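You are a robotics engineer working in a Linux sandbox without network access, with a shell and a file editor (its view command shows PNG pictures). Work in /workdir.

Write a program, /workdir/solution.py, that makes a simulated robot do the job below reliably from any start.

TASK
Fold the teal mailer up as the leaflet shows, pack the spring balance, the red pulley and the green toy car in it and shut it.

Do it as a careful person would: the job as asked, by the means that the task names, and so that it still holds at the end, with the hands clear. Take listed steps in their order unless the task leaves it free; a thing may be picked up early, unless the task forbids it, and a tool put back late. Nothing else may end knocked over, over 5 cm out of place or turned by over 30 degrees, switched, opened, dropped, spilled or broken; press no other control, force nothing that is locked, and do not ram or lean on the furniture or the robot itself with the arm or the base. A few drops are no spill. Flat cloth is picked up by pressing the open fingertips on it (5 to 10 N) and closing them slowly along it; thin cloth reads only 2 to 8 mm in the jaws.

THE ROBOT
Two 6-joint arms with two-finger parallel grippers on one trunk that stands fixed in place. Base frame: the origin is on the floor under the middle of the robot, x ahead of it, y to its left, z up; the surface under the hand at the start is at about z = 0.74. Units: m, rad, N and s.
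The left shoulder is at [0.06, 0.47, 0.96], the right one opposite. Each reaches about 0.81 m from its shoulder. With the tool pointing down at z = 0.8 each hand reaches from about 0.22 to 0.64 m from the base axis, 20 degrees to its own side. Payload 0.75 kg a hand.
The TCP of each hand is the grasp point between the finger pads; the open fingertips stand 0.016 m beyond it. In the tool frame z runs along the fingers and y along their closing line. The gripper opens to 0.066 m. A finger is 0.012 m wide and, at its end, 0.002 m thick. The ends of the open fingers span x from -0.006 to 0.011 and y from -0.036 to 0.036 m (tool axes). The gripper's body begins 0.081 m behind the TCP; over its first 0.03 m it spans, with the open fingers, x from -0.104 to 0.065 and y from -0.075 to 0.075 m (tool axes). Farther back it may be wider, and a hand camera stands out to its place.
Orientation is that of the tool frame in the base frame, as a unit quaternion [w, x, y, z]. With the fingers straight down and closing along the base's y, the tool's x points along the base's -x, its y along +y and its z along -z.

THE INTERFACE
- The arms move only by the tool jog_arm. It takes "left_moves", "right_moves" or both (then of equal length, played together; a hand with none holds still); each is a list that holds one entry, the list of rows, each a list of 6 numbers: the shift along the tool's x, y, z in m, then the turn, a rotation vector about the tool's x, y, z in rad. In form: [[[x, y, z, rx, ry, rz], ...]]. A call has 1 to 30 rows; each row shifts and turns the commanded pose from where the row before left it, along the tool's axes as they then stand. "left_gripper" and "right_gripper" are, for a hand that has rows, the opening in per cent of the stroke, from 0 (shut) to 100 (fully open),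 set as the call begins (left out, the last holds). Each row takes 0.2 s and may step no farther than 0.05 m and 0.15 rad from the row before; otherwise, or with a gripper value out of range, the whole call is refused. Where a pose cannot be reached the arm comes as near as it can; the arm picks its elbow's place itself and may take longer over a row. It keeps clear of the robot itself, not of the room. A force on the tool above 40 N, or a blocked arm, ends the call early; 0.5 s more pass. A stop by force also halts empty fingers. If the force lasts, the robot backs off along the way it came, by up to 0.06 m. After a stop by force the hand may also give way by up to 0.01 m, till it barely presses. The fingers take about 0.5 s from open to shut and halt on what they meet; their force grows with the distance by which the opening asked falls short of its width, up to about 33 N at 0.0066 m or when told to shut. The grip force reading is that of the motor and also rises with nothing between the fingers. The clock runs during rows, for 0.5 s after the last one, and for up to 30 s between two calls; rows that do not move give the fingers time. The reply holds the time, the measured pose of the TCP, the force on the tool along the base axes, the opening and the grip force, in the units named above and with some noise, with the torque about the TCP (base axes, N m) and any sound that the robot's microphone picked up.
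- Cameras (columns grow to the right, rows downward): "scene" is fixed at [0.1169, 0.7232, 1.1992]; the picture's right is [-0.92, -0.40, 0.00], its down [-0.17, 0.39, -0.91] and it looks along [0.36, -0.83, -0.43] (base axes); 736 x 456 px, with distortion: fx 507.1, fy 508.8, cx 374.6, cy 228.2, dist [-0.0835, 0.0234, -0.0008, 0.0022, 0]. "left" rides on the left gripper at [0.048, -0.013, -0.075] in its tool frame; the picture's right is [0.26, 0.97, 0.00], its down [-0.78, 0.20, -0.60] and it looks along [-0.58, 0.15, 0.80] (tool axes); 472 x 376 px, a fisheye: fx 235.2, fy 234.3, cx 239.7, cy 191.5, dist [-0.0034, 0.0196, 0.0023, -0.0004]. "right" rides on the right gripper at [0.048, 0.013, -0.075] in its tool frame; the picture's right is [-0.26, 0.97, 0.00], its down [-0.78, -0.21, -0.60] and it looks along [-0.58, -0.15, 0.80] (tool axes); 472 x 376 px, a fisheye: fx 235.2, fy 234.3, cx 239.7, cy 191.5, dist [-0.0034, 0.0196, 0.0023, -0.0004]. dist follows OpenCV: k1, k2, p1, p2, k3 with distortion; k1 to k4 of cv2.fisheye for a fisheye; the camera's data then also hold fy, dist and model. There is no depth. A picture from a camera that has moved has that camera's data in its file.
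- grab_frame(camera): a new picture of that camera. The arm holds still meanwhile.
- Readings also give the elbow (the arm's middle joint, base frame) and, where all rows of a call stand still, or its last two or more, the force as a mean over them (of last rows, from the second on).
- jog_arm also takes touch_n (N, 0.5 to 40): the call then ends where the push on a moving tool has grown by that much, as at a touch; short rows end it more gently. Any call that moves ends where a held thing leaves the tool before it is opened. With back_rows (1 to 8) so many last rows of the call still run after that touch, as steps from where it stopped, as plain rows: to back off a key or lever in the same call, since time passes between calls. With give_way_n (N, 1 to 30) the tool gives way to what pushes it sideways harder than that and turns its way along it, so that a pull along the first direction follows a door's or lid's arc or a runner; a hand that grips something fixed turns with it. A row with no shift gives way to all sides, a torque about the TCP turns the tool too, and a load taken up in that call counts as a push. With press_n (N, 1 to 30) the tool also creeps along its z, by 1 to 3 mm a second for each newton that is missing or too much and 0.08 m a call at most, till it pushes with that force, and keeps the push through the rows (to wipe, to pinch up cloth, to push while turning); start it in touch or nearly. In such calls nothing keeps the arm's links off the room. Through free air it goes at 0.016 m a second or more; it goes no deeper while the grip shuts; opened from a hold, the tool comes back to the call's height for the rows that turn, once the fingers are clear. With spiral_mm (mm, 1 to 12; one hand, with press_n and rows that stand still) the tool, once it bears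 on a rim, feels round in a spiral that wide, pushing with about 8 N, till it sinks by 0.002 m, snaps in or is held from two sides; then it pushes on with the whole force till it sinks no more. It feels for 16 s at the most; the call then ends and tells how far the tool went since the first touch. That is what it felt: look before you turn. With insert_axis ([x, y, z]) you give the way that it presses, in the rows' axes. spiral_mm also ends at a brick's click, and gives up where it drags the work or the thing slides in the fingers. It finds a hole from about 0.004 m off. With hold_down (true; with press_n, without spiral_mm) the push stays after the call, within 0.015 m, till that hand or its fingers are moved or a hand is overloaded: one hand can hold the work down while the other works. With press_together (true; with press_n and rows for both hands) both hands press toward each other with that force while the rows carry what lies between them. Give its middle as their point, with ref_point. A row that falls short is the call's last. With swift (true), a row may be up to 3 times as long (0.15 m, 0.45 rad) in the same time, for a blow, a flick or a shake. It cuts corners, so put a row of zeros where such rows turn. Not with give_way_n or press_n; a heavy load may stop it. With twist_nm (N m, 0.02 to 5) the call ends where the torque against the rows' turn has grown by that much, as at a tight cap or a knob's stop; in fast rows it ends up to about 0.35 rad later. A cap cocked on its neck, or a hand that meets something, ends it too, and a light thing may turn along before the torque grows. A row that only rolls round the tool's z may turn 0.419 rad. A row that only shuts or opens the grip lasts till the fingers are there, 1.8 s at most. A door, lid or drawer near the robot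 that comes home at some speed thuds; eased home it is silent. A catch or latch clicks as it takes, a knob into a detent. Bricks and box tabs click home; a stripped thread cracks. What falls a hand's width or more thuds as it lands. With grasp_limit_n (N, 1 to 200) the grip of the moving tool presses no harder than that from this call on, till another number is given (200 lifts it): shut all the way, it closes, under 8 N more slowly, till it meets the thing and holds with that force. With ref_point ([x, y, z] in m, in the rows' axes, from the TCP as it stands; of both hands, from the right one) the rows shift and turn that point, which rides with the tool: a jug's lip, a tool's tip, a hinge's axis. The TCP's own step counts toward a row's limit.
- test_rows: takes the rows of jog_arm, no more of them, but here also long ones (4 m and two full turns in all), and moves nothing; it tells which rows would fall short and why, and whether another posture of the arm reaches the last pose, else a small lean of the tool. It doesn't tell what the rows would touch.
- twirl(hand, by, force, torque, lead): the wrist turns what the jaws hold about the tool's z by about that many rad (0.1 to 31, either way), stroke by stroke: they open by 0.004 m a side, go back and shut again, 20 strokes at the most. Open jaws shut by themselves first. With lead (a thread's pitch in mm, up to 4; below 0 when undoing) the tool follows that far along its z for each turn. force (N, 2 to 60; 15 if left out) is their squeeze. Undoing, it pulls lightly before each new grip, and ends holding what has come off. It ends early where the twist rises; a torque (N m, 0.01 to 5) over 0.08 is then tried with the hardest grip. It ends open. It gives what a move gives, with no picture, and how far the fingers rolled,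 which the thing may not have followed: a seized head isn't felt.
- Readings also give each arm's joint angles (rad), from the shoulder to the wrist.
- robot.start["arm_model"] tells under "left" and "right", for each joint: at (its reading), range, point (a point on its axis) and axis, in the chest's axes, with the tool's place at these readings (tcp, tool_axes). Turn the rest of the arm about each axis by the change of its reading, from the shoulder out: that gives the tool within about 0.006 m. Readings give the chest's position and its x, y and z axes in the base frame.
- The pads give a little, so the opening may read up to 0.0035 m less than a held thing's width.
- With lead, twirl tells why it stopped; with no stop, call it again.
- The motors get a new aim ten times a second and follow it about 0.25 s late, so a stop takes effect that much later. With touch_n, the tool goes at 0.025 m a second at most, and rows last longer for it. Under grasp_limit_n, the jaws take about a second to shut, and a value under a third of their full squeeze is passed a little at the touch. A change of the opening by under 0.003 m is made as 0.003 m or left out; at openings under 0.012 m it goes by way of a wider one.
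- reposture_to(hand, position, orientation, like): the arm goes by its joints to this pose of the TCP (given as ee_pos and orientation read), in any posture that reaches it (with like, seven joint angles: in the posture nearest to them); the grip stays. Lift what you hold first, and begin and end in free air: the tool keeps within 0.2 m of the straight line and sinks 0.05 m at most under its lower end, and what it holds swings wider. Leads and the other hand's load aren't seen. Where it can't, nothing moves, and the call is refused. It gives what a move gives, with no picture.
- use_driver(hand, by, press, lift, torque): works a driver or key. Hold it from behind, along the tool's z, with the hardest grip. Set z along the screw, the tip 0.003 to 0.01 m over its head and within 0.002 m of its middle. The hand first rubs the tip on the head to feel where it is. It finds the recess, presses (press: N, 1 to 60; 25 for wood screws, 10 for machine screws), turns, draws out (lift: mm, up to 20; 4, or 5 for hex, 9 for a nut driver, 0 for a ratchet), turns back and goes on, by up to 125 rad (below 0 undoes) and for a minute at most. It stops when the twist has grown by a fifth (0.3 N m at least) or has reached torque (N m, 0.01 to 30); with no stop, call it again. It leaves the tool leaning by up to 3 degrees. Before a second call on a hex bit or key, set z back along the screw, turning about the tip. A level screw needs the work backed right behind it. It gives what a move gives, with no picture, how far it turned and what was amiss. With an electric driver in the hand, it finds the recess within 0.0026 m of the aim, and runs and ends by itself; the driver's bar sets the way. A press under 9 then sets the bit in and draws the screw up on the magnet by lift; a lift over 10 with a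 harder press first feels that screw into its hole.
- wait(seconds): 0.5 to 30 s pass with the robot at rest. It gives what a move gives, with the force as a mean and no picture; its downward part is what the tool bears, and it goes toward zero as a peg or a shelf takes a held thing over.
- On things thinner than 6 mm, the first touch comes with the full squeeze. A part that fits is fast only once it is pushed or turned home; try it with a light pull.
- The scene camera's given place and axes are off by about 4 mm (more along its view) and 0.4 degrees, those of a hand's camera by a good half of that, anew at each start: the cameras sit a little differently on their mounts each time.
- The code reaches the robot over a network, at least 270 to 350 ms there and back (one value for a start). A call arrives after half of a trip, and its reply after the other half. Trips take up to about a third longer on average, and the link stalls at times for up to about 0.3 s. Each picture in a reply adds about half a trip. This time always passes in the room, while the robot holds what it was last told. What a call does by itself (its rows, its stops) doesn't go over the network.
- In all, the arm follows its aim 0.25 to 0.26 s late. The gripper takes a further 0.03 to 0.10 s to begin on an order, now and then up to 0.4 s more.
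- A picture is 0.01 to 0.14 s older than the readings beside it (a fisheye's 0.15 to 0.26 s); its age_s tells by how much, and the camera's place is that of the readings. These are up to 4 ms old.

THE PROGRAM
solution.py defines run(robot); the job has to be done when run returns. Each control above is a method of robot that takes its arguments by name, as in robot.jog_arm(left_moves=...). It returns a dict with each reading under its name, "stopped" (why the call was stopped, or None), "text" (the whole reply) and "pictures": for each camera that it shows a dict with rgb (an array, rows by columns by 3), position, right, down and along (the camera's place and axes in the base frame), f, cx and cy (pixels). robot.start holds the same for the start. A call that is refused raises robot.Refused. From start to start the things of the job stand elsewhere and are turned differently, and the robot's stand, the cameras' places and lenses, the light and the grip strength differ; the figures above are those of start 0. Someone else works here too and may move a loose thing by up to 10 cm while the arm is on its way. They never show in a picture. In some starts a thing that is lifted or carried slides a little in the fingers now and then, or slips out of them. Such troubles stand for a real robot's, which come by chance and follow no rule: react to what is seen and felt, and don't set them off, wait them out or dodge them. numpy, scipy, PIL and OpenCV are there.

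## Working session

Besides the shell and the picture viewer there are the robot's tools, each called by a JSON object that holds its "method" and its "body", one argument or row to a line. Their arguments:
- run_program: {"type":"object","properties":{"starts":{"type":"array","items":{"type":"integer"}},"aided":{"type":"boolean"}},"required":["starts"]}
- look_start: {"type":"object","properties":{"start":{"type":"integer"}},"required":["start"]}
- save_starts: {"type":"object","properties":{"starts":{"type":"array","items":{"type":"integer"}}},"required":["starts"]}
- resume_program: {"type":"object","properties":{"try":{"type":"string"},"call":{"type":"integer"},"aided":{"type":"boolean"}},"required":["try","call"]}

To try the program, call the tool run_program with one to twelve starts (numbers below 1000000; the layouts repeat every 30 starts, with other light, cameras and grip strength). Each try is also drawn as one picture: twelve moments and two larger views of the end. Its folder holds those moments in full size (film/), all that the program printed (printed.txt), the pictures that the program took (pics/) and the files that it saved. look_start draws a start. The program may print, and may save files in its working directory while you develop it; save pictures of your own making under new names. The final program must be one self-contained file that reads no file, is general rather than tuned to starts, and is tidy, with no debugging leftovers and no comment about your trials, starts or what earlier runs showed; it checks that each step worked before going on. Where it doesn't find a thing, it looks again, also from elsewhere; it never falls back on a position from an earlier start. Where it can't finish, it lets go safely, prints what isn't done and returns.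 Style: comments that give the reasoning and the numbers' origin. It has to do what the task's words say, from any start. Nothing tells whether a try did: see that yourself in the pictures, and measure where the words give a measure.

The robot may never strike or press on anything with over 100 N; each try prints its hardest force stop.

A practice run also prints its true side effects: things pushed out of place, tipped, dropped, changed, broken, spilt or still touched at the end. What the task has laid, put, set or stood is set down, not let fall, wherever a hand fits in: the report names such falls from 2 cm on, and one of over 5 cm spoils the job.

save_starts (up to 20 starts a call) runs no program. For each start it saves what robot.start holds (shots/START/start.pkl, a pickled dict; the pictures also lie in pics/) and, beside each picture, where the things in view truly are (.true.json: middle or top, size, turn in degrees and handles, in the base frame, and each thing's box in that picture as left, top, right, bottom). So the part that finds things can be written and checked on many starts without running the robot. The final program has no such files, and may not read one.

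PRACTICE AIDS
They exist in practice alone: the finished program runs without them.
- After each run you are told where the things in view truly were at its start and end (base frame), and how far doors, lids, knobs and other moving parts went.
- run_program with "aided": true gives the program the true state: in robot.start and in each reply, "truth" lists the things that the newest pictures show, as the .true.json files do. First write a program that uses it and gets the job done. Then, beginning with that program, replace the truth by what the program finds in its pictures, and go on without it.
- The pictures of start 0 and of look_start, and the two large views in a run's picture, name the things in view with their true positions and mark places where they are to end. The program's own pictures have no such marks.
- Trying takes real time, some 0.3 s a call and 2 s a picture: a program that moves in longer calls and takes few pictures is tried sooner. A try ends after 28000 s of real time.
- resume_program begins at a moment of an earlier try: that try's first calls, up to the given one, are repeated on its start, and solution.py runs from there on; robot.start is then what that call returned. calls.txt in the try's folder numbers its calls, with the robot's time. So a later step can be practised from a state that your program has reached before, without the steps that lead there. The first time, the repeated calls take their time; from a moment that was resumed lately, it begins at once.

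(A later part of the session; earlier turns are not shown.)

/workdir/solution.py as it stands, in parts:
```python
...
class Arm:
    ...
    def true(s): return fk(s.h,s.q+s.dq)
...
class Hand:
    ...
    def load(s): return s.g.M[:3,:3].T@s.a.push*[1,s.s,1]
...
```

```bash
cd /workdir; cat dev/ex.py; cat dev/e2.py dev/e1.py dev/e3.py
```

```text
MIR=np.diag([1.,-1,1,1])
MID=A(.0025,0,TIP)
OTHER={'left':'right','right':'left'}
def cs(a): return np.cos(np.radians(a)),np.sin(np.radians(a))
def aim(az,el,x=(0,0,-1)): return toolR(-(Rz(az)@Ry(-el)@A(1,0,0)),x)
def Q(R,p,at=MID): return T_(R,A(*p)/1e3-R@A(*at))
def off(T,u=0,v=0,z=0): return T_(p=A(u,v,z)/1e3)@T
def own(h,T): return T if h=='left' else MIR@T@MIR
def steps(a,b,d): return np.linspace(a,b,int(abs(a-b)/d)+2)[1:]
def probe(g,h,Ts):
    cur=g.arm[h].cmd; rows=[]
    for b in Ts: d=inv(cur)@b; cur=b; rows.append([float(v) for v in(*d[:3,3],*logr(d[:3,:3]))])
    r=g.r.test_rows(**{h+'_moves':[rows]}); g.n+=1
    return r['text']
class Hand:
    """one hand, addressed in the mailer's frame and mirrored for the right one"""
    def __init__(s,g,h): s.g=g; s.h=h; s.a=g.arm[h]; s.s=-SIGN[h]; s.n='L' if h=='left' else 'R'
    def world(s,T): return s.g.M@own(s.h,T)
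    def local(s,T): return own(s.h,inv(s.g.M)@T)
    def goal(s): return s.local(s.a.goal)
    def point(s,at): s.a.at=A(*at)*[1,s.s,1]
    def pos(s): return app(inv(s.g.M)@s.a.true(),s.a.at)*[1e3,1e3*s.s,1e3]
    def force(s): return s.g.M[:3,:3].T@s.a.force*[1,s.s,1]
    def go(s,T=None,push=None,gap=None,tag='_',**kw):
        Ts=[s.a.goal] if T is None else [s.world(t) for t in(T if isinstance(T,list) else [T])]
        if gap is not None: kw[s.h+'_gripper']=float(np.clip(gap/.66,0,100))
        if push is not None: kw['push']={s.h:s.g.M[:3,:3]@(A(*push)*[1,s.s,1])}
        ok=s.g.move(**{s.h:Ts},tag=tag,**kw)
        if not ok and getattr(s.g,'held',None) and s.g.held[0]!=s.h:
            s.g.note('holder',[s.g.held[0]]); h,T,F=s.g.held; s.g.arm[h].push=np.zeros(3); s.g.move(**{h:T},push={h:(0,0,-F)},rows=2,tag='repress')
        if not ok: ok=s.g.move(**{s.h:Ts[-1]},tag=tag+' again',**kw)
        return ok
    def travel(s,T,gap=None,**kw):
        a,b=ik(s.h,s.a.goal),ik(s.h,s.world(T)); s.a.push=np.zeros(3)
        return s.go([s.local(fk(s.h,a+(b-a)*t)) for t in steps(0,1,.1/(abs(b-a).max()+1e-6))],gap=gap,step=.045,turn=.14,free=True,**kw)
    def settle(s): s.g.settle(s.h)
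    def error(s): return s.pos()-app(inv(s.g.M)@s.a.goal,s.a.at)*[1e3,1e3*s.s,1e3]
    def load(s): return s.g.M[:3,:3].T@s.a.push*[1,s.s,1]
    def insist(s,tol=1.2,tries=3,k=(.3,.3,.6),tag='_'):
        for _ in range(tries):
            e=s.error()
            if abs(e).max()<tol: break
            s.go(push=s.load()-np.clip(e*k,-2,2),rows=1,still=1,tag=tag)
    def by(s,u=0,v=0,z=0,**kw): return s.go(off(s.goal(),u,v,z),**kw)
    def hold(s,R,p,gap,F=15,high=70):
        at=A(.0025-.0065*np.sign(R[2,0])*(abs(R[2,0])>.1),0,TIP); s.point(at)
        s.travel(Q(R,(*p,high),at),gap); s.go(Q(R,(*p,12),at),free=True); s.settle()
        s.go(Q(R,(*p,3),at),step=.004); s.go(push=(0,0,-F),rows=3,still=1,tag='hold'); s.g.held=(s.h,s.a.goal,F)
    def unhold(s,up=80):
        s.g.held=None; s.go(push=(0,0,0),rows=2); s.by(z=7,rows=2); s.go(gap=12,still=2); T=s.goal(); s.go(off(T,*(T[:3,2]*up/T[2,2])))
HOLD_R=aim(100,60,(0,0,1))
def hold_base(H): H.hold(HOLD_R,(-17,13),0,high=90)
def pad(v,z,u=0,tilt=15,x=-1,finger=1,gap=66,lean=0):
    """the tip of the outer (1) or inner (-1) finger at (u,v,z), the jaws closing along v"""
    return Q(aim(90,90-tilt,(x,0,0))@Ry(lean*x),A(u,v,z)-finger*gap/2*A(0,cs(tilt)[0],-cs(tilt)[1]))
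def lift_edge(H,u,v0,r,top=36,tilt=15,F=8,anchor=(0,-150),x=-1,dwell=0):
    H.point(A(.0025,-.033*x,TIP)); d=unit(A(anchor[0]-u,anchor[1]-v0-r,0))*F
    pt=lambda rr,th=0,dz=0:pad(v0+rr*cs(th)[0],.6+dz+rr*cs(th)[1],u,tilt,x)
    H.travel(pt(r+6,0,70),66); H.go(pt(r+6,0,8),free=True); H.settle()
    H.go(pt(r+6,0,-1),step=.003,push=(0,0,-2),tag='touch')
    H.go(pt(r-2,0,-1),rows=3,still=1,push=d+(0,0,-2),tag='side'); e=np.clip(H.pos()[1]-v0-r,-6,0); v0+=e
    H.go(pt(r,0,6),rows=4,push=d,tag='up')
    H.go([pt(r,t) for t in steps(np.degrees(6/r),top,np.degrees(3/r))],push=d*.7+(0,0,-1.5),tag='arc')
    if dwell: H.g.call('wait',seconds=dwell); H.go(tag='dwelt')
    H.go(pt(r+2,top),rows=2,push=(0,0,0)); H.go(pt(r+20,top*.6),tag='off')
    return pt
def ear_pose(w,th,el,r=36,d=10):
    """pinch on the left ear of wall w (+1 back) at wall angle th; the ear bends into the tool's plane"""
    z=aim(90,el)[:,2]; wall='back' if w>0 else 'front'; n='bearL' if w>0 else 'fearL'
    zw=frames({wall:th})[wall][:3,:3].T@z; a=np.degrees(np.arctan2(-zw[2],-zw[1]))
    F=frames({wall:th,n:a})[n]; y=F[:3,2]; R=np.array([np.cross(y,z),y,z]).T
    if (R[:,0]@F[:3,0]>0)!=(w>0): R=R*[-1,-1,1]
    return Q(R,app(F,A(w*(54+r),85+d,1.5)/1e3)*1e3)
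def wall_path(w,a,b): return [ear_pose(w,t,np.interp(t,(0,50,130),(42,35,35))) for t in steps(a,b,4)]
def raise_wall(H,w):
    lift_edge(H,78*w,85,49); H.point(MID); T=ear_pose(w,0,42,33,28)
    H.by(z=70); H.travel(off(T,0,45,70),45); H.go(off(T,0,30,0),free=True); H.settle()
    H.go(T,step=.006,tag='scoop'); H.go(gap=10,still=2)
    H.go(ear_pose(w,0,42),step=.006,tag='deep'); H.go(gap=0,still=2,tag='pinch')
    if H.a.gap<.001: raise RuntimeError('no ear')
    for a,b,F in((0,40,2.5),(40,90,2.5),(90,143,2)): H.go(wall_path(w,a,b),push=(-F*w,0,0),tag='raise%d'%b)
    H.g.call('wait',seconds=30); H.go(tag='dwelt')
    H.go(wall_path(w,143,90),push=(0,0,0)); H.go(gap=53,still=2); H.by(v=60,tag='out')
def ear_push(w,a,th=80,d=36,r=24,gap=7):
    wall='back' if w>0 else 'front'; n='bearL' if w>0 else 'fearL'
    p=app(frames({wall:th,n:a})[n],A(w*(54+r),85+d,1.5-gap)/1e3)*1e3
    az=np.interp(a,(0,90,170),(75,90,105) if w>0 else (80,80,70))
    return Q(aim(az,37)@Rz(-90) if w>0 else aim(az,40)@Rz(-135),p)
def fold_ear(H,w,top=175,th=82,dwell=3):
    H.point(MID); E=lambda a:ear_push(w,a,th,r=np.interp(a,(60,130),(24,13)))
    H.travel(off(E(-20),0,50,40),0); H.go(E(-20),free=True); H.settle()
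    for a,b in((-20,90),(90,140),(140,top)): H.go([E(t) for t in steps(a,b,9)],tag='ear%d'%b)
    if dwell: H.g.call('wait',seconds=dwell); H.go(tag='dwelt')
    H.go([E(t) for t in steps(top,75,10)]); H.by(0,60,50,tag='earback')



def right_walls(H):
    H.point(MID); F=lambda u,z=48:jaw(62,z,72,0,0,u,8); B=lambda u,v=115,z=112:jaw(v,z,50,0,0,u,0)
    H.travel(F(-98,85),0); H.go(F(-98),free=True); H.settle(); H.go(F(-59),step=.008,still=2,tag='front up'); H.go(F(-90),step=.008,tag='let'); H.go(F(-90,90))
    H.travel(B(20,160,130)); H.go(B(120,150,120),free=True); H.go(B(120),free=True); H.settle(); H.go(B(52),step=.008,still=2,tag='back up'); H.go(B(100),step=.008,tag='let'); H.go(B(100,165,125))
def jaw(v,z,ang,gap,finger,u=-9,lean=None):
    """tip of the outer (1) or inner (-1) finger at (v,z); the tool rises at ang from the outward horizontal"""
    return pad(v,z,u,90-ang,-1,finger,gap,np.interp(ang,(45,80),(0,21)) if lean is None else lean)
def on_outer(t,r,out=0): return A(88.2,1.5)+r*A(*cs(t))+out*A(*cs(t-90))
def scoop_path(): return [jaw(203,5,40,60,1),jaw(152,11,40,60,1),jaw(*on_outer(45,60,1.5),48,60,1),jaw(*on_outer(70,60,1.5),55,60,1),jaw(*on_outer(92,60,1.5),62,60,1)]
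def bend(t,ang,gap): return jaw(*on_outer(t,52,-1.5),ang,gap,-1)
def raise_side(H):
    lift_edge(H,-20,151,61,top=42,tilt=15,anchor=(0,0),dwell=10); H.point(MID)
    H.go(jaw(228,25,40,60,1),gap=60); H.go(jaw(224,5,40,60,1),free=True); H.settle(); H.go(tag='down')
    for T in scoop_path(): H.go(T,step=.008,tag='scoop')
    H.g.call('wait',seconds=5); H.go(tag='dwelt')
    H.go([jaw(*on_outer(t,60,1.5),62,60,1) for t in(70,50)])
def crease_top(H):
    H.go(jaw(*on_outer(45,58,6),62,60,1)); H.go(bend(48,62,24),gap=24,rows=3,tag='astride')
    for t,ang,gap in((42,80,22),(30,98,18),(18,112,9)): H.go(bend(t,ang,gap),gap=gap,turn=.08,tag='bend')
    H.g.call('wait',seconds=8); H.go(tag='dwelt')
    H.go(jaw(*on_outer(42,55,-8),95,40,-1),gap=40,rows=3,tag='relax'); H.by(v=-5,z=75,tag='off')
def on_inner(t,total,s=41):
    """point on the inner wall's outside, s from its crease; the top crease takes the first 92 degrees"""
    top=min(total-10,92); return on_outer(t,59.1)+6.8*A(*cs(t+top))+s*A(*cs(t+total))+1.5*A(*cs(t+total-90))
def roll_side(H):
    H.point(MID); P=lambda t,total,ang,gap,dv=0,dz=0:jaw(*on_inner(t,total)+(dv,dz),ang,gap,-1)
    H.go(P(40,50,65,60,25,40),gap=60); H.go(P(40,50,65,60,22),free=True); H.settle()
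    for a in((40,50,65),(55,62,68),(70,72,70),(83,85,72),(85,105,74)): H.go(P(*a,60),step=.006,tag='ell')

    for a in((86,120,76,50),(87,135,80,39),(88,150,84,30),(89,165,88,20)): H.go(P(*a),gap=a[3],rows=3,tag='roll')
    H.go(P(90,180,90,10),gap=0,rows=3,still=2,tag='home')
    H.go(gap=24,still=1); H.go(jaw(83,36,90,24,0)); H.go(gap=0,still=5,grasp_limit_n=8,tag='_light')
    for z in(28,20): H.go(jaw(84.5,z,90,24,0),push=(0,0,-14),rows=3,still=1,tag='drag')
    H.go(push=(0,0,0),rows=2); H.go(gap=36,still=2,grasp_limit_n=200); H.by(z=75,tag='away')
HUB=jaw(200,150,60,0,0,-10,0)
def withdraw(H):
    T=H.goal(); H.point(MID); H.go(off(T,0,0,max(0,110-app(T,MID)[2]*1e3))); H.go(Q(H.goal()[:3,:3],(-10,200,150))); H.travel(HUB)
def side_wall(H): raise_side(H); crease_top(H); roll_side(H)
def ridge(z,u=-8,v=82.5): return Q(aim(180,76,(0,1,0)),(u,v,z))
def press_ridge(H,Fs=(8,12,16,20,25,30)):
    H.point(MID); H.travel(ridge(100),0); H.go(ridge(72),free=True); H.settle(); H.go(ridge(63),step=.004,tag='near')
    for F in Fs: H.go(push=(0,0,-F),rows=2,still=1,tag='press%d'%F)
    H.go(push=(0,0,0),rows=2); H.by(z=50,tag='up')
def on_flap(t,top,inner,s,out=1.5): return on_outer(t,59.1)+6.8*A(*cs(t+top))+s*A(*cs(t+top+inner))+out*A(*cs(t+top+inner-90))
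def raise_side2(H):
    lift_edge(H,-20,151,61,top=38,tilt=15,anchor=(0,0),dwell=3); H.point(MID); J=lambda p,el:jaw(*p,el,56,1)
    H.go(J((228,25),40),gap=56); H.go(J((224,5),40),free=True); H.settle(); H.go(tag='down')
    H.go([J((203,5),40),J((172,9),40)],step=.008,tag='under')
    for t,el in((25,42),(50,46),(70,50),(90,52)): H.go(J(on_flap(t,3,15,15),el),step=.008,tag='raise')
    for top,el in((20,52),(40,54),(60,56),(80,58),(95,60)): H.go(J(on_flap(91,top,15,15),el),step=.005,tag='top')
    H.g.call('wait',seconds=5); H.go(tag='dwelt')
    H.go([J(on_flap(t,top,15,15),56) for t,top in((88,60),(65,45),(40,40))],step=.008,tag='back'); H.by(v=25,tag='off')
def roll_side2(H):
    H.point(MID); P=lambda t,total,ang,gap,dv=0,dz=0:jaw(*on_inner(t,total)+(dv,dz),ang,gap,-1)
    H.go(P(45,57,62,56,55,0),gap=56); H.go(P(45,57,62,56,12),free=True)
    for a in((50,60,65),(70,72,70),(83,85,72),(85,105,74)): H.go(P(*a,56),step=.006,tag='ell')
    for a in((87,120,77,52),(89,135,82,42),(90,150,87,33)): H.go(P(*a),gap=a[3],rows=3,push=(0,0,-3),tag='roll')
    z=H.pos()[2]; H.go(jaw(79,z,90,0,0),push=(0,0,0),gap=22,rows=3,tag='level'); H.go(jaw(84.5,z,90,0,0),push=(0,0,2),gap=0,rows=3,still=2,tag='home')
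    if H.a.gap>.011: H.go(push=(0,0,7),rows=2,still=2,tag='lift')
    if H.a.gap>.011: raise RuntimeError('stall')
    H.go(gap=24,still=1,push=(0,0,0)); H.go(jaw(84.5,38,90,24,0)); H.go(gap=0,still=5,grasp_limit_n=10,tag='light')
    H.go(jaw(84.5,28,90,24,0),push=(0,0,-18),rows=3,still=1,tag='drag')
    H.go(push=(0,0,0),rows=2); H.go(gap=36,still=2,grasp_limit_n=200); H.by(z=75,tag='away')
BOX=dict(front=88,back=88,**{n+s:90 for n in('fear','bear','outer','top','inner') for s in 'LR'})
def hold_pose(z=46,u=-20): return jaw(84.8,z,90,0,0,u,34)
def hold_wall(H,F=8):
    H.point(MID); H.travel(off(hold_pose(),-20,0,55),36); H.go(hold_pose(),free=True,tag='at'); H.settle(); H.go(gap=0,still=3,tag='pinch'); H.go(push=(0,0,-F),rows=2,still=1,tag='hold'); H.g.held=(H.h,H.a.goal,F)
def let_wall(H): H.g.held=None; H.go(push=(0,0,0),rows=2); H.go(gap=36,still=2); H.by(-20,0,60)
def tuck_pose(t,lid=0,s=24,dep=12,skew=25):
    F=frames(dict(BOX,lid=lid,tuck=t))['tuck']; z=-F[:3,:3]@A(cs(skew)[1],cs(skew)[0],0)
    return Q(toolR(z,F[:3,0]),app(F,A(217.7+s,72-dep,1.5)/1e3)*1e3)
def back_off(T,d): return T@T_(p=(0,0,-d/1e3))
def fold_tuck(H,top=125,dwell=10):
    H.point(MID); H.travel(back_off(tuck_pose(0),60),50); H.go(tuck_pose(0),free=True); H.settle(); H.go(gap=0,still=3,tag='pinch')
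    for a,b in((0,45),(45,90),(90,top)): H.go([tuck_pose(t) for t in steps(a,b,6)],tag='tuck%d'%b)
    H.go([tuck_pose(t) for t in steps(top,top*.55-3,7)],tag='back'); H.go(gap=30,still=2); H.go(back_off(H.goal(),60),tag='out')
def wing_pose(w,el=58,a=65,d=39):
    F=frames(dict(BOX,wingL=w))['wingL']; z=-F[:3,:3]@A(cs(el)[1],cs(el)[0],0)
    return Q(toolR(z,-F[:3,0]),app(F,A(113+a,76.7+d,1.5)/1e3)*1e3)
def beside(u,v,z=118): return Q(aim(90,20,(0,0,-1)),(u,v,z))
def fold_wing(H,top=80,dwell=30):
    H.point(MID); H.travel(back_off(wing_pose(0),50),50); H.go(wing_pose(0),free=True); H.settle(); H.go(gap=0,still=3,tag='pinch')
    for a,b in((0,45),(45,top)): H.go([wing_pose(t) for t in steps(a,b,6)],tag='wing%d'%b)
    H.g.call('wait',seconds=10); H.go([wing_pose(t) for t in steps(top,45,7)],tag='back'); H.go(gap=30,still=2); H.go(back_off(H.goal(),45),tag='out')
    H.by(v=40); H.travel(beside(54,160),44); H.go(beside(54,125),free=True); H.settle()
    for u,v in((54,103),(49,90),(47,76),(49,61),(52,48)): H.go(beside(u,v),step=.006,tag='in')
    H.go(beside(52,48),gap=30,rows=3,tag='shut'); H.go(beside(52,48),gap=18,rows=3,still=2,tag='flat')
    H.g.call('wait',seconds=dwell); H.go(tag='dwelt'); H.go(beside(45,55),gap=46,rows=3,still=1,tag='open'); H.go(beside(45,135),tag='off')
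def ridge_hold(z): return jaw(84,z,54,0,0,-5,0)
def hold_ridge(H,F=8):
    H.point(MID); H.travel(off(ridge_hold(90),0,30,0),0); H.go(ridge_hold(72),free=True); H.settle(); H.go(ridge_hold(63),step=.004); H.go(push=(0,0,-F),rows=2,still=1,tag='hold'); H.g.held=(H.h,H.a.goal,F)
def astride(u,z,v=25): return Q(aim(90,65,(0,1,0)),(u,v,z))
def flatten_tuck(H,dwell=30):
    H.point(MID); H.travel(astride(50,225),44); H.go(astride(50,190),free=True); H.settle()
    for u,z in((49,175),(48,160),(49,145),(52,135)): H.go(astride(u,z),step=.006,tag='down')
    H.go(astride(55,135),gap=25,rows=3,tag='shut'); H.go(astride(56,135),gap=0,rows=3,still=2,tag='flat')
    H.g.call('wait',seconds=dwell); H.go(tag='dwelt'); H.go(astride(45,140),gap=44,rows=3,still=1,tag='open'); H.go(astride(45,215),tag='up')
def lid_push(t,a=80,out=4,v=15):
    p=app(frames(dict(BOX,lid=t))['lid'],A(113+a,v,-out)/1e3)*1e3
    return Q(aim(90,65,(0,1,0)),p)
def close_lid(H):
    H.point(MID); H.travel(off(lid_push(-15),0,0,60),0); H.go(lid_push(-15),free=True); H.settle()
    for a,b in((-15,20),(20,35),(35,50),(50,60),(60,70),(70,80),(80,90)): H.go([lid_push(t,out=np.interp(t,(0,40,90),(8,3,1))) for t in steps(a,b,4)],tag='lid%d'%b)

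def lid_points(L,t,a=72,s=28):
    F=frames(dict(back=90,lid=L,tuck=t)); return app(F['lid'],A(113+a,0,0)/1e3)*1e3,app(F['tuck'],A(217.7+s,0,0)/1e3)*1e3
def lid_jaw(p,beta,gap,v=12,lean=5):
    """the rear fingertip at p; the tool's top leans to the front by beta"""
    R=Ry(-beta)@aim(90,90-lean,(0,1,0)); return Q(R,p+A(0,v,0)-gap/2*(Ry(-beta)@A(1,0,0)))
def lid_grip(L,t):
    p,q=lid_points(L,t); d=p-q; return p,np.degrees(np.arctan2(d[2],d[0])),np.linalg.norm(d)
def close_lid2(H,O,L0=-15,t=118):
    H.point(MID); P=lambda L,gap=64,a=72:lid_jaw(lid_points(L,0,a)[0] if L>0 else lid_points(L,0,106)[0]-A(0,0,18),np.interp(L,(0,52),(0,lid_grip(52,t)[1])),gap,v=0,lean=10)
    H.travel(off(P(L0,64,88),-4,0,45),64); H.go(P(L0,64,88),free=True); H.settle()
    H.go([P(L,64,88) for L in steps(L0,25,5)],push=(-1,0,-1),tag='lid25')
    for a,b in((25,40),(40,52)): H.go([P(L,64,np.interp(L,(25,52),(88,72))) for L in steps(a,b,5)],push=(-1,0,-2),tag='lid%d'%b)
    gap=lid_grip(52,t)[2]; H.go(P(52,gap+12),gap=gap+12,rows=3); H.go(P(52,gap),gap=gap,rows=3,still=1,tag='vee')
    for L in(58,64,70): H.go(lid_jaw(*lid_grip(L,t),v=0),rows=2,tag='in%d'%L)
    O.unhold(); withdraw(O)
    H.go(lid_jaw(lid_points(72,0)[0],10,56,v=0),gap=56,rows=3,tag='open')
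    for L,b in((78,0),(84,-8),(90,-12)): H.go(lid_jaw(lid_points(L,0)[0],b,56,v=0),rows=2,tag='lid%d'%L)

def on_lid(L,a,out): return app(frames(dict(back=90,lid=L))['lid'],A(113+a,0,-out)/1e3)*1e3
def back_pose(L,gap=0,v=-5): return Q(aim(163,np.interp(L,(-60,0),(55,40)),(0,0,-1)),on_lid(L,82,-5-gap)+(0,v,0))
def lean_lid(H,top=-68):
    H.point(MID); H.travel(back_off(back_pose(0,25),50),0); H.go(back_pose(0,25),free=True)
    for a,b in((10,-25),(-25,-50),(-50,top)): H.go([back_pose(L) for L in steps(a,b,5)],push=(1,0,-.5),tag='lean%d'%b)
    H.go([back_pose(L) for L in steps(top,-25,8)],push=(0,0,0),tag='back'); H.go(back_off(H.goal(),70),tag='off')
def swing_pose(L,gap=0,v=-20): return Q(aim(90,65,(0,1,0)),(on_lid(L,88,4) if L>0 else on_lid(L,106,0)+(9,0,-17))+(gap,v,0))
def swing_lid(H,L0=-35,top=50):
    H.point(MID); H.travel(off(swing_pose(L0,20),0,30,65),0); H.go(swing_pose(L0,20),free=True)
    for a,b in((L0,0),(0,30),(30,top)): H.go([swing_pose(L) for L in steps(a,b,5)],push=(-1,0,-1),tag='lid%d'%b)
    H.go([swing_pose(L) for L in steps(top,0,8)],push=(0,0,0),tag='back'); H.by(15,20,60,tag='off')
def fork(L,t,beta,extra=0,s=30,v=-5):
    """front fingertip on the tuck, rear one on the lid's back (extra behind it)"""
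    q=lid_points(L,t,s=s)[1]; e=A(cs(beta)[0],0,cs(beta)[1]); p=on_lid(L,0,0); n=on_lid(L,0,1)-p
    gap=(p-q)@n/(e@n)+extra; return lid_jaw(q+e*gap,beta,gap,v=v,lean=12),gap
def tuck_in(H,O,L0=10,t0=54,t=117):
    H.point(MID); B=lambda L:np.interp(L,(-20,10,70),(-10,5,28))
    T,gap=fork(L0,t0,B(L0),12); H.travel(back_off(T,50),gap); H.go(back_off(T,6),free=True); H.settle()
    for k,ex in((75,9),(95,7),(107,4),(t,0)): T,gap=fork(L0,k,B(L0),ex); H.go(T,gap=gap,push=(0,0,-2),rows=3,tag='fork%d'%k)
    for L in(*steps(L0,52,12),58,64,70): T,gap=fork(L,t,B(L)); H.go(T,gap=gap,push=(-.5,0,-2),rows=3,tag='in%d'%L)
    H.go(lid_jaw(lid_points(72,0)[0],10,56,v=0),gap=56,push=(0,0,-1),rows=3,tag='open'); O.unhold(); withdraw(O)
    for L,b in((78,0),(84,-8),(90,-12)): H.go(lid_jaw(lid_points(L,0)[0],b,56,v=0),rows=2,tag='lid%d'%L)
VERB=True
def main(g):
    L,R=Hand(g,'left'),Hand(g,'right')
    hold_ridge(R,10); lean_lid(L); cheat(g); snapshot(g,'leant'); swing_lid(L); cheat(g); snapshot(g,'swung'); A_=truth_ang(g.log[-1]['truth']); tuck_in(L,R,A_.get('lid',10),A_.get('tuck',54)); snapshot(g,'down'); cheat(g)
    for F in(3,6,10): L.go(push=(0,0,-F),rows=2,still=1,tag='press%d'%F)
    g.call('wait',seconds=30); L.go(tag='dwelt')
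    L.go(push=(0,0,0),rows=2); L.by(z=6,step=.003,tag='up');  L.by(z=6,step=.003,tag='up'); L.by(z=100,step=.01,tag='up'); cheat(g); g.call('wait',seconds=30); cheat(g);  g.call('wait',seconds=30); cheat(g)
import re
def first(t):
    m=re.search(r'\(row (\d+): ([^;]*); short by ([\d.]+)',t); return (int(m[1]),m[2][-22:],m[3]) if m else None
def main(g):
    for y in(-.1,.05,.2,.3):
        zs=np.arange(.92,.775,-.005); f=first(probe(g,'left',[T_(DOWN,(.12,y,z)) for z in zs])); g.say('top',y,f and(round(zs[f[0]-1],3),f))
        for z in(.756,.79,.82):
            xs=np.arange(.28,.135,-.005); f=first(probe(g,'left',[T_(DOWN,(x,y,z)) for x in xs])); g.say(' edge',y,z,f and(round(xs[f[0]-1],3),f))
    for el in(80,70,60,45):
        xs=np.arange(.40,.11,-.01); R=aim(180,el,(0,-1,0))
        f=first(probe(g,'left',[T_(R,A(x,.1,.742)-R@A(0,-.033,TIP)*(1 if R[2,1]>0 else 0)-R@A(0,.033,TIP)*(1 if R[2,1]<0 else 0)) for x in xs])); g.say('front',el,f and(round(xs[f[0]-1],3),f))
def trial(g,u,v0,r,name,tilt=18,Fd=2,Fs=7,hover=None,up=6,rows=6,gap=6):
    h='left'; a=g.arm[h]; s=1
    R=padR((0,*cs(-tilt)),(0,0,-1)); at=A(.0025,.033,TIP); a.at=at
    Wf=lambda F:g.M[:3,:3]@A(*F); d=unit(A(-u,-150-134,0))
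    pt=lambda rr,z:P(g,R,(u,v0+rr,z),at)
    g.move(left=pt(r+gap,10),tag='_l',free=True,left_gripper=100); g.settle(h)
    g.move(left=pt(r+gap,-.4),step=.003,push={h:Wf((0,0,-Fd))},tag='_touch'); pos=lambda:app(inv(g.M)@a.true(),at)*1e3; p0=pos(); f0=a.force[2]
    z=-.4; F=-Fd
    if hover is not None: z=p0[2]+hover; F=0; g.move(left=pt(r+gap,z),rows=2,push={h:(0,0,0)},tag='_'); 
    g.move(left=pt(r-1,z),rows=3,still=1,push={h:Wf(d*Fs+(0,0,F))},tag='_side'); p1=pos(); f1=g.M[:3,:3].T@a.force
    g.move(left=pt(r-1,up),rows=rows,push={h:Wf(d*Fs)},tag='_up'); p2=pos(); a1=truth_ang(g.last['truth']).get(name,99)
    g.move(left=a.goal,still=4,tag='_'); a2=truth_ang(g.last['truth']).get(name,99)
    g.move(left=pt(r+12,up),rows=2,push={h:(0,0,0)},tag='_'); a3=truth_ang(g.last['truth']).get(name,99)
    g.say('%s t%d Fd%d Fs%d h%s r%d'%(name,tilt,Fd,Fs,hover,rows),'z0 %.1f f%d'%(p0[2],f0),'side',p1[1:]-(v0+r,0),np.round(f1[1:]),'up',p2[1:]-(v0+r,0),'ang %.1f %.1f rest %.1f'%(a1,a2,a3),truth_str(g.last['truth'])[:26])
def main(g):
    for u,name in((-78,'fearL'),(78,'bearL')):
        rise(g,'left',40); travel(g,left=P(g,padR((0,*cs(-18)),(0,0,-1)),(u,140,60),A(.0025,.033,TIP))); g.look('left','_')
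        for kw in(dict(),dict(rows=1),dict(Fd=6),dict(Fd=6,Fs=10),dict(hover=.5,Fs=4),dict(hover=.5),dict(tilt=5),dict(tilt=5,hover=.5,Fs=4),dict(tilt=5,Fd=6),dict(tilt=35),dict(tilt=35,Fd=6),dict(tilt=-5),dict(Fs=4),dict()):
            trial(g,u,85,49,name,**kw)
```

```bash
cd /workdir; cat dev/chk.py dev/env.py dev/a.py; ls runs | tr '\n' ' '; ls runs/051*; df -h /workdir | tail -1; for r in 007 018 025 031 037 038 039 042 049 051; do echo == $r; ls runs/${r}*; done | head -60
```

```text
exec(open('/workdir/dev/env.py').read())
from scipy.spatial import cKDTree
def hexa(c0,c1,step=3.):
    """surface points between two quads"""
    c0,c1=np.array(c0,float),np.array(c1,float); out=[]
    n=int(np.linalg.norm(c1-c0,axis=1).max()/step)+2
    for k,t in enumerate(np.linspace(0,1,n)):
        q=c0*(1-t)+c1*t
        for i in range(4):
            m=int(np.linalg.norm(q[i]-q[i-1])/step)+2; out.append(np.linspace(q[i-1],q[i],m))
        if k in(0,n-1):
            m=int(np.linalg.norm(q[1]-q[0])/step)+2; mm=int(np.linalg.norm(q[3]-q[0])/step)+2
            for s in np.linspace(0,1,m): out.append(np.linspace(q[0]*(1-s)+q[1]*s,q[3]*(1-s)+q[2]*s,mm))
    return np.vstack(out)
def quad(x0,x1,y0,y1,d): return [(x0,y0,16-d),(x1,y0,16-d),(x1,y1,16-d),(x0,y1,16-d)]
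def gripper(gap):
    G={}
    for s,n in((1,'+'),(-1,'-')):
        q=lambda x0,x1,y0,y1,d:quad(x0,x1,s*(y0+gap/2),s*(y1+gap/2),d)
        G['tip'+n]=hexa(q(-3,8,0,2,0),q(-7,12,1,7,12),2)
        G['fing'+n]=np.vstack([hexa(q(-7,12,1,7,12),q(-24,27,5,25,60)),hexa(q(-24,27,5,25,60),q(-24,24,6,26,75)),hexa(q(-20,20,6,26,75),q(-20,20,6,26,92))])
    G['rail']=hexa(quad(-22,22,-76,76,92),quad(-22,22,-76,76,122),4)
    G['fish']=hexa(quad(22,65,-25,25,91),quad(22,65,-25,25,111),4)
    G['cam']=np.vstack([hexa([(-100,-22,-96),(-60,-22,-114),(-60,22,-114),(-100,22,-96)],[(-114,-22,-130),(-72,-22,-146),(-72,22,-146),(-114,22,-130)],4),hexa(quad(-70,-20,-15,15,135),quad(-70,-20,-15,15,155),4)])
    G['wrist']=hexa(quad(-36,30,-22,22,100),quad(-35,35,-35,35,235),5)
    return {k:v/1e3 for k,v in G.items()}
def poly_dist(poly,q):
    a=np.asarray(poly,float); b=np.roll(a,-1,0); e=b-a; w=q[:,None]-a; t=np.clip((w*e).sum(2)/((e*e).sum(1)+1e-9),0,1)
    d=np.linalg.norm(w-t[...,None]*e,axis=2).min(1); return np.where(inside(poly,q),0,d)
def check(name,h,Ts,angs,gap,Ms=((.34,.06,0),(.34,.16,0)),lim=8,other=None):
    G=gripper(gap); res={}
    if isinstance(angs,dict): angs=[angs]*len(Ts)
    def add(k,d,i):
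        if d<lim and(k not in res or d<res[k][0]): res[k]=(d,i)
    if other is not None: O=cKDTree(np.vstack([app(other[0],p) for p in gripper(other[1]).values()]))
    for i,(T,ang) in enumerate(zip(Ts,angs)):
        F=frames(ang)
        for gn,p in G.items():
            W=app(T,p); add((gn,'table'),W[:,2].min()*1e3,i)
            if other is not None: add((gn,'other'),O.query(W)[0].min()*1e3-10,i)
            B=app(T_(Rz(Ms[0][2]),(Ms[0][0],Ms[0][1],.74)),W); add((gn,'shelf'),np.maximum(B[:,0]-.175,B[:,2]-.835).min()*1e3,i)
            for n in PANELS:
                q=app(inv(F[n]),W)*1e3; dz=np.maximum(abs(q[:,2]-1.5)-1.5,0); k=dz<lim
                if k.any(): add((gn,n),np.hypot(poly_dist(PANELS[n][3],q[k,:2]),dz[k]).min(),i)
    res={k:v for k,v in res.items() if v[0]<14}
    out=name+': '+' '.join('%s/%s %.0f@%d'%(*k,*v) for k,v in res.items())
    for m in Ms:
        qs=[ik(h,T_(Rz(m[2]),(m[0],m[1],.74))@T) for T in Ts]
        if any(q is None for q in qs): out+='\n   y%.2f unreachable'%m[1]; continue
        qs=np.array(qs); mg=np.minimum(qs-QLO,QHI-qs).min(0)
        out+='\n   y%.2f elbow %.2f..%.2f q3 %.1f..%.1f q4 %.2f..%.2f roll %.1f..%.1f%s'%(m[1],qs[:,2].min(),qs[:,2].max(),qs[:,3].min(),qs[:,3].max(),qs[:,4].min(),qs[:,4].max(),qs[:,5].min(),qs[:,5].max(),' LIMIT' if mg.min()<.08 else '')
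    print(out)
def Q(R,p,at=(0,0,TIP)): return T_(R,A(*p)/1e3-R@A(*at))
def cs(a): return np.cos(np.radians(a)),np.sin(np.radians(a))
import sys,os,glob
for f in open('/workdir/dev/parts.txt').read().split(): exec(open('/workdir/dev/'+f).read())
np.set_printoptions(suppress=True,linewidth=200,precision=2)
def plots(series,out='/workdir/dev/z.png',cols=3,w=500,h=300):
    ims=[]
    for title,sets in series:
        im=np.full((h,w,3),255,np.uint8); X=np.concatenate([np.asarray(s[0],float) for s in sets]); Y=np.concatenate([np.asarray(s[1],float) for s in sets])
        x0,x1,y0,y1=X.min(),X.max()+1e-9,Y.min(),Y.max()+1e-9
        f=lambda x,y:(int(45+(x-x0)/(x1-x0)*(w-55)),int(h-20-(y-y0)/(y1-y0)*(h-40)))
        for t in np.linspace(0,1,5):
            y=y0+t*(y1-y0); cv2.line(im,f(x0,y),f(x1,y),(220,220,220)); cv2.putText(im,'%.3g'%y,(0,f(x0,y)[1]+4),0,.4,(0,0,0))
            x=x0+t*(x1-x0); cv2.putText(im,'%.3g'%x,(f(x,y0)[0]-20,h-4),0,.4,(0,0,0))
        for k,s in enumerate(sets):
            col=[(0,0,255),(255,0,0),(0,160,0),(0,0,0),(255,0,255),(0,160,220)][k%6]
            for x,y in zip(s[0],s[1]): cv2.circle(im,f(x,y),2,col,-1)
        cv2.putText(im,title,(50,14),0,.5,(0,0,0)); ims.append(im)
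    while len(ims)%cols: ims.append(np.full((h,w,3),255,np.uint8))
    cv2.imwrite(out,np.vstack([np.hstack(ims[i:i+cols]) for i in range(0,len(ims),cols)]))
def axes(h,q):
    s=SIGN[h]; T,e,w=fk(h,q,True); R=rotv([0,0,s*q[0]]); y=R[:,1]; f=unit(w-e)
    return np.array([[0,0,s],y,y,s*f,rotv(s*f*q[3])@y,s*T[:3,2]]),np.array([shoulder(h),shoulder(h),e,w,w,w]),T,e,w
def levers(h,q):
    ax,pt,T,e,w=axes(h,q); g=A(0,0,-1)
    pts=[(e,1),(w,2),(w+T[:3,2]*.1,5)]
    return np.array([[np.dot(np.cross(p-pt[j],g),ax[j]) if j<=m else 0 for p,m in pts]+[np.dot(np.cross(T[:3,0],g),ax[j])] for j in range(6)])
def true_M(truth):
    T={t['name']:t for t in truth}; m=T['teal mailer']; a=[];b=[]
    flat={'front wall':(-83.5,0),'back wall':(83.5,0),'left outer wall':(0,117.8),'right outer wall':(0,-117.8),'lid':(165.4,0),'left inner wall':(0,183.1),'right inner wall':(0,-183.1),'left front ear':(-82.1,108.7),'right front ear':(-82.1,-108.7),'left back ear':(82.1,108.7),'right back ear':(82.1,-108.7),'left wall top':(0,150.7),'right wall top':(0,-150.7)}
    for n,p in flat.items():
        if 'teal mailer '+n in T: a.append(A(*p)/1e3); b.append(T['teal mailer '+n]['centre'][:2])
    a=np.array(a+[(0,0)]);b=np.array(b+[m['centre'][:2]]); ca,cb=a.mean(0),b.mean(0); u,v=a-ca,b-cb
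    yaw=np.arctan2((u[:,0]*v[:,1]-u[:,1]*v[:,0]).sum(),(u*v).sum()); R=rotv([0,0,yaw])
    return T_(R,[*(cb-R[:2,:2]@ca),.74])
def load(run): return pickle.load(open(glob.glob('/workdir/runs/%s*'%run)[0]+'/log.pkl','rb'))['log']
exec(open('/workdir/dev/chk.py').read())
exec(open('/workdir/dev/ex.py').read())
for h,n in(('left','L'),):
  Ms=((.345,.06,0),)
  m=lambda Ts:[own(h,T) for T in Ts]
  ho=(own(OTHER[h],ridge_hold(63)),0)
  W=lambda L,t=54:dict(BOX,lid=L,tuck=t,wingL=92,wingR=92)
  S=[0,-20,-45,-68]; check('lean',h,m([back_pose(L) for L in S]),[W(a) for a in S],0,Ms,10,ho)
  S=[-35,-15,0,20,50]; check('swing',h,m([swing_pose(L) for L in S]),[W(a) for a in S],0,Ms,10,ho)
  B=lambda L:np.interp(L,(-20,10,70),(-10,5,28))
  for L,k,ex in((10,54,12),(10,95,7),(10,117,0),(40,117,0),(58,117,0),(70,117,0)):
    T,gap=fork(L,k,B(L),ex); check('fork %d %d %.0f'%(L,k,gap),h,m([T]),[W(L,k)],gap,Ms,10,ho)
003_start0 004_start0 005_start23 005_start4 006_start4 007_start23 008_start23 009_start23 010_start23 011_start23 012_start0 013_start23 014_start23 015_start23 016_start23 017_start23 018_start23 019_start23 020_start23 021_start23 022_start23 023_start23 024_start23 025_start23 026_start23 027_start23 028_start23 029_start23 030_start23 031_start23 032_start23 033_start23 034_start23 035_start23 036_start23 037_start23 038_start23 039_start23 040_start23 041_start23 042_start23 043_start23 044_start23 045_start23 046_start23 047_start23 048_start23 049_start23 050_start23 051_start23 calls.txt
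film
film.png
log.pkl
out.txt
pics
printed.txt
solution.py
/dev/vda        252G  2.1G   80G   3% /
== 007
calls.txt
film
film.png
log.pkl
out.txt
pics
printed.txt
solution.py
== 018
calls.txt
film
film.png
log.pkl
out.txt
pics
printed.txt
solution.py
== 025
calls.txt
film
film.png
log.pkl
out.txt
pics
printed.txt
solution.py
== 031
calls.txt
film
film.png
log.pkl
out.txt
pics
printed.txt
solution.py
== 037
calls.txt
film
film.png
log.pkl
out.txt
pics
printed.txt
solution.py
== 038
calls.txt
film
film.png
log.pkl
out.txt
pics
printed.txt
solution.py
== 039
calls.txt
film
film.png
log.pkl
out.txt
```

```bash
cd /workdir; for r in 007 018 025 031 037 038 039 042 049 051; do echo == $r; awk '/^def main/,/^STATE/' runs/${r}*/solution.py | grep -v '^STATE' | cut -c1-420; done; cat runs/051*/calls.txt | tail -5; python3 - <<'E'
import json
for t in json.load(open('/workdir/shots/23/pics/000_scene.true.json'))['things']: print(t)
E
```

```text
== 007
def main(g):
    g.M=true_M(g.r.start['truth']); M0=g.M
    g.move(right=T_(DOWN,(.33,-.3,1.0)),tag='_')
    survey(g); g.say('M err',log6(inv(M0)@g.M)*1e3)
    snapshot(g,'cal')
    RR=toolR((0.1,.6,-1),(-1,0,0)); RL=toolR((0,-.7,-1),(-1,0,0)); F=(0,.035,TIP)
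    g.move(right=P(g,RR,(0,0,40)),left=P(g,RL,(0,228,30),F),right_gripper=0,free=True,tag='a')
    g.move(right=P(g,RR,(0,0,10)),left=P(g,RL,(0,228,8),F),step=.008,free=True,tag='a'); g.settle(*HANDS); g.note('s',HANDS)
    for z in(5,3,1,-1): g.move(right=P(g,RR,(0,0,z+2)),left=P(g,RL,(0,228,z),F),tag='down',comp=False,still=2)
    snapshot(g,'down')
    g.look('left','a');g.look('scene','a')
    for v in(218,214,211,208,205,200,195): g.move(left=P(g,RL,(0,v,-1),F),step=.003,tag='slide',still=2)
    g.look('left','a');g.look('scene','a')
    for z in(3,8,15): g.move(left=P(g,RL,(0,195,z),F),step=.003,tag='up',still=2)
    g.look('left','a');g.look('scene','a')

== 018
def main(g):
    hold(g,'right',aim(-90,55,(0,-1,0)),(0,-150)); snapshot(g,'held')
    lift_edge(g,'left',78,85,49,30); g.look('left','lifted'); snapshot(g,'lifted')
    pinch_ear(g,1); snapshot(g,'pinched')
    for a,b in((0,40),(40,80),(80,100),(100,115)): g.move(left=wall_path(g,1,a,b),tag='raise%d'%b)
    g.look('scene','up'); g.look('right','up'); snapshot(g,'up')
    g.move(left=wall_path(g,1,115,60),tag='back')
    g.move(left=g.arm['left'].goal,left_gripper=80,still=2,tag='open')
    g.move(left=T_(p=g.M[:3,1]*.06)@g.arm['left'].goal,tag='out'); g.look('scene','free'); g.look('left','free'); snapshot(g,'free')

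== 025
def main(g):
    L,R=Hand(g,'left'),Hand(g,'right'); g.held=('right',g.arm['right'].goal,15); cheat(g)
    raise_wall(L,1); L.by(z=90); cheat(g)
    raise_wall(L,-1); L.by(z=60); cheat(g)
    R.unhold(); hold_base(R); cheat(g); snapshot(g,'wallsheld')
    fold_ear(L,-1); fold_ear(L,1); cheat(g); g.look('left','e'); snapshot(g,'earsL')
    L.by(0,40,30); crease_top(L); cheat(g); snapshot(g,'creased')
    roll_side(L); cheat(g); g.look('left','home'); snapshot(g,'home')
    L.go(gap=40,still=2); L.by(z=70,tag='away'); cheat(g); g.look('left','away')

== 031
def main(g):
    L,R=Hand(g,'left'),Hand(g,'right'); cheat(g)
    fold_ear(L,-1,150,84,20); fold_ear(L,1,150,84,20); cheat(g); snapshot(g,'earsL')
    right_walls(L); cheat(g); snapshot(g,'upright')
    raise_side(L); snapshot(g,'raised'); crease_top(L); cheat(g); snapshot(g,'creased')
    roll_side(L); cheat(g); g.look('left','home'); snapshot(g,'home')
    L.go(gap=40,still=2); L.by(z=70,tag='away'); cheat(g); g.look('left','away'); snapshot(g,'away')

== 037
def main(g):
    L,R=Hand(g,'left'),Hand(g,'right')
    fold_ear(R,-1,150,84,20); withdraw(R); cheat(g); snapshot(g,'earsR')
    right_walls(R); withdraw(R); cheat(g); snapshot(g,'upright')
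    side_wall(R); withdraw(R); L.unhold(); withdraw(L); cheat(g); snapshot(g,'sideR')
    hold_base(R); side_wall(L); withdraw(L); R.unhold(); withdraw(R); cheat(g); snapshot(g,'sideL')

== 038
def main(g):
    L,R=Hand(g,'left'),Hand(g,'right')
    side_wall(R); withdraw(R); L.unhold(); withdraw(L); cheat(g); snapshot(g,'sideR')
    hold_base(R); side_wall(L); withdraw(L); R.unhold(); withdraw(R); cheat(g); snapshot(g,'sideL')

== 039
def main(g):
    L,R=Hand(g,'left'),Hand(g,'right')
    press_ridge(R); withdraw(R); cheat(g); snapshot(g,'clickR')
    hold_base(R); raise_side2(L); snapshot(g,'creasedL')

== 042
def main(g):
    L,R=Hand(g,'left'),Hand(g,'right')
    roll_side2(L); press_ridge(L,(10,16,22)); withdraw(L); R.unhold(); withdraw(R); cheat(g); snapshot(g,'box')
    hold_wall(R,5); fold_tuck(L,135,1); flatten_tuck(L); cheat(g); snapshot(g,'flat')
    H=L; H.go(off(H.goal(),0,110,0)); fold_wing(L); withdraw(L); let_wall(R); withdraw(R); cheat(g); snapshot(g,'wingL')
    hold_wall(L,5); fold_wing(R); withdraw(R); let_wall(L); withdraw(L); cheat(g); snapshot(g,'wings')
    close_lid(L); snapshot(g,'down')
    for F in(3,6,10): L.go(push=(0,0,-F),rows=2,still=1,tag='press%d'%F)
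    L.go(push=(0,0,0),rows=2); L.by(z=10,step=.003,tag='up'); L.by(z=100,step=.01,tag='up'); cheat(g)

== 049
def main(g):
    L,R=Hand(g,'left'),Hand(g,'right')
    hold_wall(R,5); fold_tuck(L,110); L.by(z=60); fold_wing(L); withdraw(L); let_wall(R); withdraw(R); cheat(g); snapshot(g,'wingL')
    hold_wall(L,5); fold_wing(R); withdraw(R); let_wall(L); withdraw(L); cheat(g); snapshot(g,'wings')
    hold_ridge(R,18); swing_lid(L,-5); snapshot(g,'swung'); tuck_in(L,R,33,56); snapshot(g,'down'); cheat(g)
    for F in(3,6,10): L.go(push=(0,0,-F),rows=2,still=1,tag='press%d'%F)
    g.call('wait',seconds=30); L.go(tag='dwelt')
    L.go(push=(0,0,0),rows=2); L.by(z=6,step=.003,tag='up');  L.by(z=6,step=.003,tag='up'); L.by(z=100,step=.01,tag='up'); cheat(g); g.call('wait',seconds=30); cheat(g);  g.call('wait',seconds=30); cheat(g)

== 051
def main(g):
    L,R=Hand(g,'left'),Hand(g,'right')
    hold_ridge(R,10); lean_lid(L); cheat(g); snapshot(g,'leant'); swing_lid(L); cheat(g); snapshot(g,'swung'); A_=truth_ang(g.log[-1]['truth']); tuck_in(L,R,A_.get('lid',10),A_.get('tuck',54)); snapshot(g,'down'); cheat(g)
    for F in(3,6,10): L.go(push=(0,0,-F),rows=2,still=1,tag='press%d'%F)
    g.call('wait',seconds=30); L.go(tag='dwelt')
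    L.go(push=(0,0,0),rows=2); L.by(z=6,step=.003,tag='up');  L.by(z=6,step=.003,tag='up'); L.by(z=100,step=.01,tag='up'); cheat(g); g.call('wait',seconds=30); cheat(g);  g.call('wait',seconds=30); cheat(g)

510 1181.4 s grab_frame
511 1212.5 s wait
512 1212.8 s grab_frame
513 1243.9 s wait
514 1244.2 s grab_frame
{'name': 'teal mailer', 'centre': [0.343, 0.072, 0.741], 'size': [0.176, 0.108, 0.003], 'yaw': -95.0, 'tilt': 0, 'foot_top_z': [0.74, 0.743], 'box': [329, 271, 452, 357]}
{'name': 'spring balance', 'centre': [0.44, -0.339, 0.77], 'size': [0.119, 0.02, 0.017], 'yaw': 4.0, 'tilt': 0, 'foot_top_z': [0.762, 0.779], 'box': [399, 173, 452, 189]}
{'name': 'teal mailer inside', 'top': [0.347, 0.071, 0.743], 'size': [0.132, 0.081], 'yaw': -95.0}
{'name': 'red pulley', 'centre': [0.433, -0.269, 0.77], 'size': [0.051, 0.034, 0.017], 'yaw': 4.0, 'tilt': 0, 'foot_top_z': [0.762, 0.779], 'box': [402, 186, 430, 201]}
{'name': 'green toy car', 'centre': [0.442, -0.409, 0.774], 'size': [0.076, 0.03, 0.016], 'yaw': 4.0, 'tilt': 0, 'foot_top_z': [0.765, 0.782], 'box': [416, 163, 452, 176]}
{'name': 'green car rear left wheel', 'centre': [0.419, -0.4, 0.768], 'moves': 'turns', 'axis': [-0.07, 1.0, 0.0], 'pivot': [0.419, -0.398, 0.768], 'now': 0.0, 'shut_open': [0.0, 360.0], 'box': [440, 171, 445, 177]}
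{'name': 'goods board', 'centre': [0.437, -0.339, 0.754], 'size': [0.16, 0.22, 0.029], 'yaw': 4.0, 'tilt': 0, 'foot_top_z': [0.74, 0.769], 'box': [372, 163, 473, 222]}
{'name': 'green car front left wheel', 'centre': [0.465, -0.397, 0.768], 'moves': 'turns', 'axis': [-0.07, 1.0, 0.0], 'pivot': [0.465, -0.394, 0.768], 'now': 0.0, 'shut_open': [0.0, 360.0]}
{'name': 'teal mailer back wall', 'centre': [0.426, 0.064, 0.741], 'moves': 'turns', 'axis': [-0.09, -1.0, 0.0], 'pivot': [0.397, 0.067, 0.741], 'now': -0.0, 'shut_open': [90.0, 0.0], 'box': [296, 263, 388, 330]}
{'name': 'teal mailer right outer wall', 'centre': [0.332, -0.046, 0.741], 'moves': 'turns', 'axis': [-1.0, 0.09, 0.0], 'pivot': [0.335, -0.016, 0.741], 'now': -0.0, 'shut_open': [90.0, 0.0], 'box': [390, 255, 466, 290]}
{'name': 'teal mailer right back ear', 'centre': [0.415, -0.044, 0.741], 'handles': [[0.409, -0.062, 0.741]], 'moves': 'turns', 'axis': [-1.0, 0.09, 0.0], 'pivot': [0.419, -0.021, 0.741], 'now': 0.0, 'shut_open': [90.0, 0.0], 'box': [358, 252, 400, 272]}
{'name': 'teal mailer front wall', 'centre': [0.26, 0.079, 0.741], 'moves': 'turns', 'axis': [0.09, 1.0, 0.0], 'pivot': [0.289, 0.077, 0.741], 'now': 0.0, 'shut_open': [90.0, 0.0], 'box': [401, 291, 488, 371]}
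{'name': 'teal mailer right wall top', 'centre': [0.329, -0.079, 0.741], 'moves': 'turns', 'axis': [-1.0, 0.09, 0.0], 'pivot': [0.329, -0.075, 0.741], 'now': 0.0, 'shut_open': [90.0, 0.0], 'box': [407, 254, 466, 271]}
{'name': 'teal mailer right front ear', 'centre': [0.251, -0.029, 0.741], 'handles': [[0.253, -0.047, 0.741]], 'moves': 'turns', 'axis': [-1.0, 0.09, 0.0], 'pivot': [0.251, -0.005, 0.741], 'now': -0.0, 'shut_open': [90.0, 0.0], 'box': [453, 276, 491, 301]}
{'name': 'teal mailer right inner wall', 'centre': [0.326, -0.111, 0.741], 'handles': [[0.324, -0.132, 0.741]], 'moves': 'turns', 'axis': [-1.0, 0.09, 0.0], 'pivot': [0.329, -0.082, 0.741], 'now': 0.0, 'shut_open': [90.0, 0.0], 'box': [409, 240, 476, 270]}
{'name': 'teal mailer lid', 'centre': [0.508, 0.056, 0.741], 'moves': 'turns', 'axis': [-0.09, -1.0, 0.0], 'pivot': [0.455, 0.061, 0.741], 'now': -0.0, 'shut_open': [90.0, 0.0], 'box': [243, 250, 354, 315]}
```

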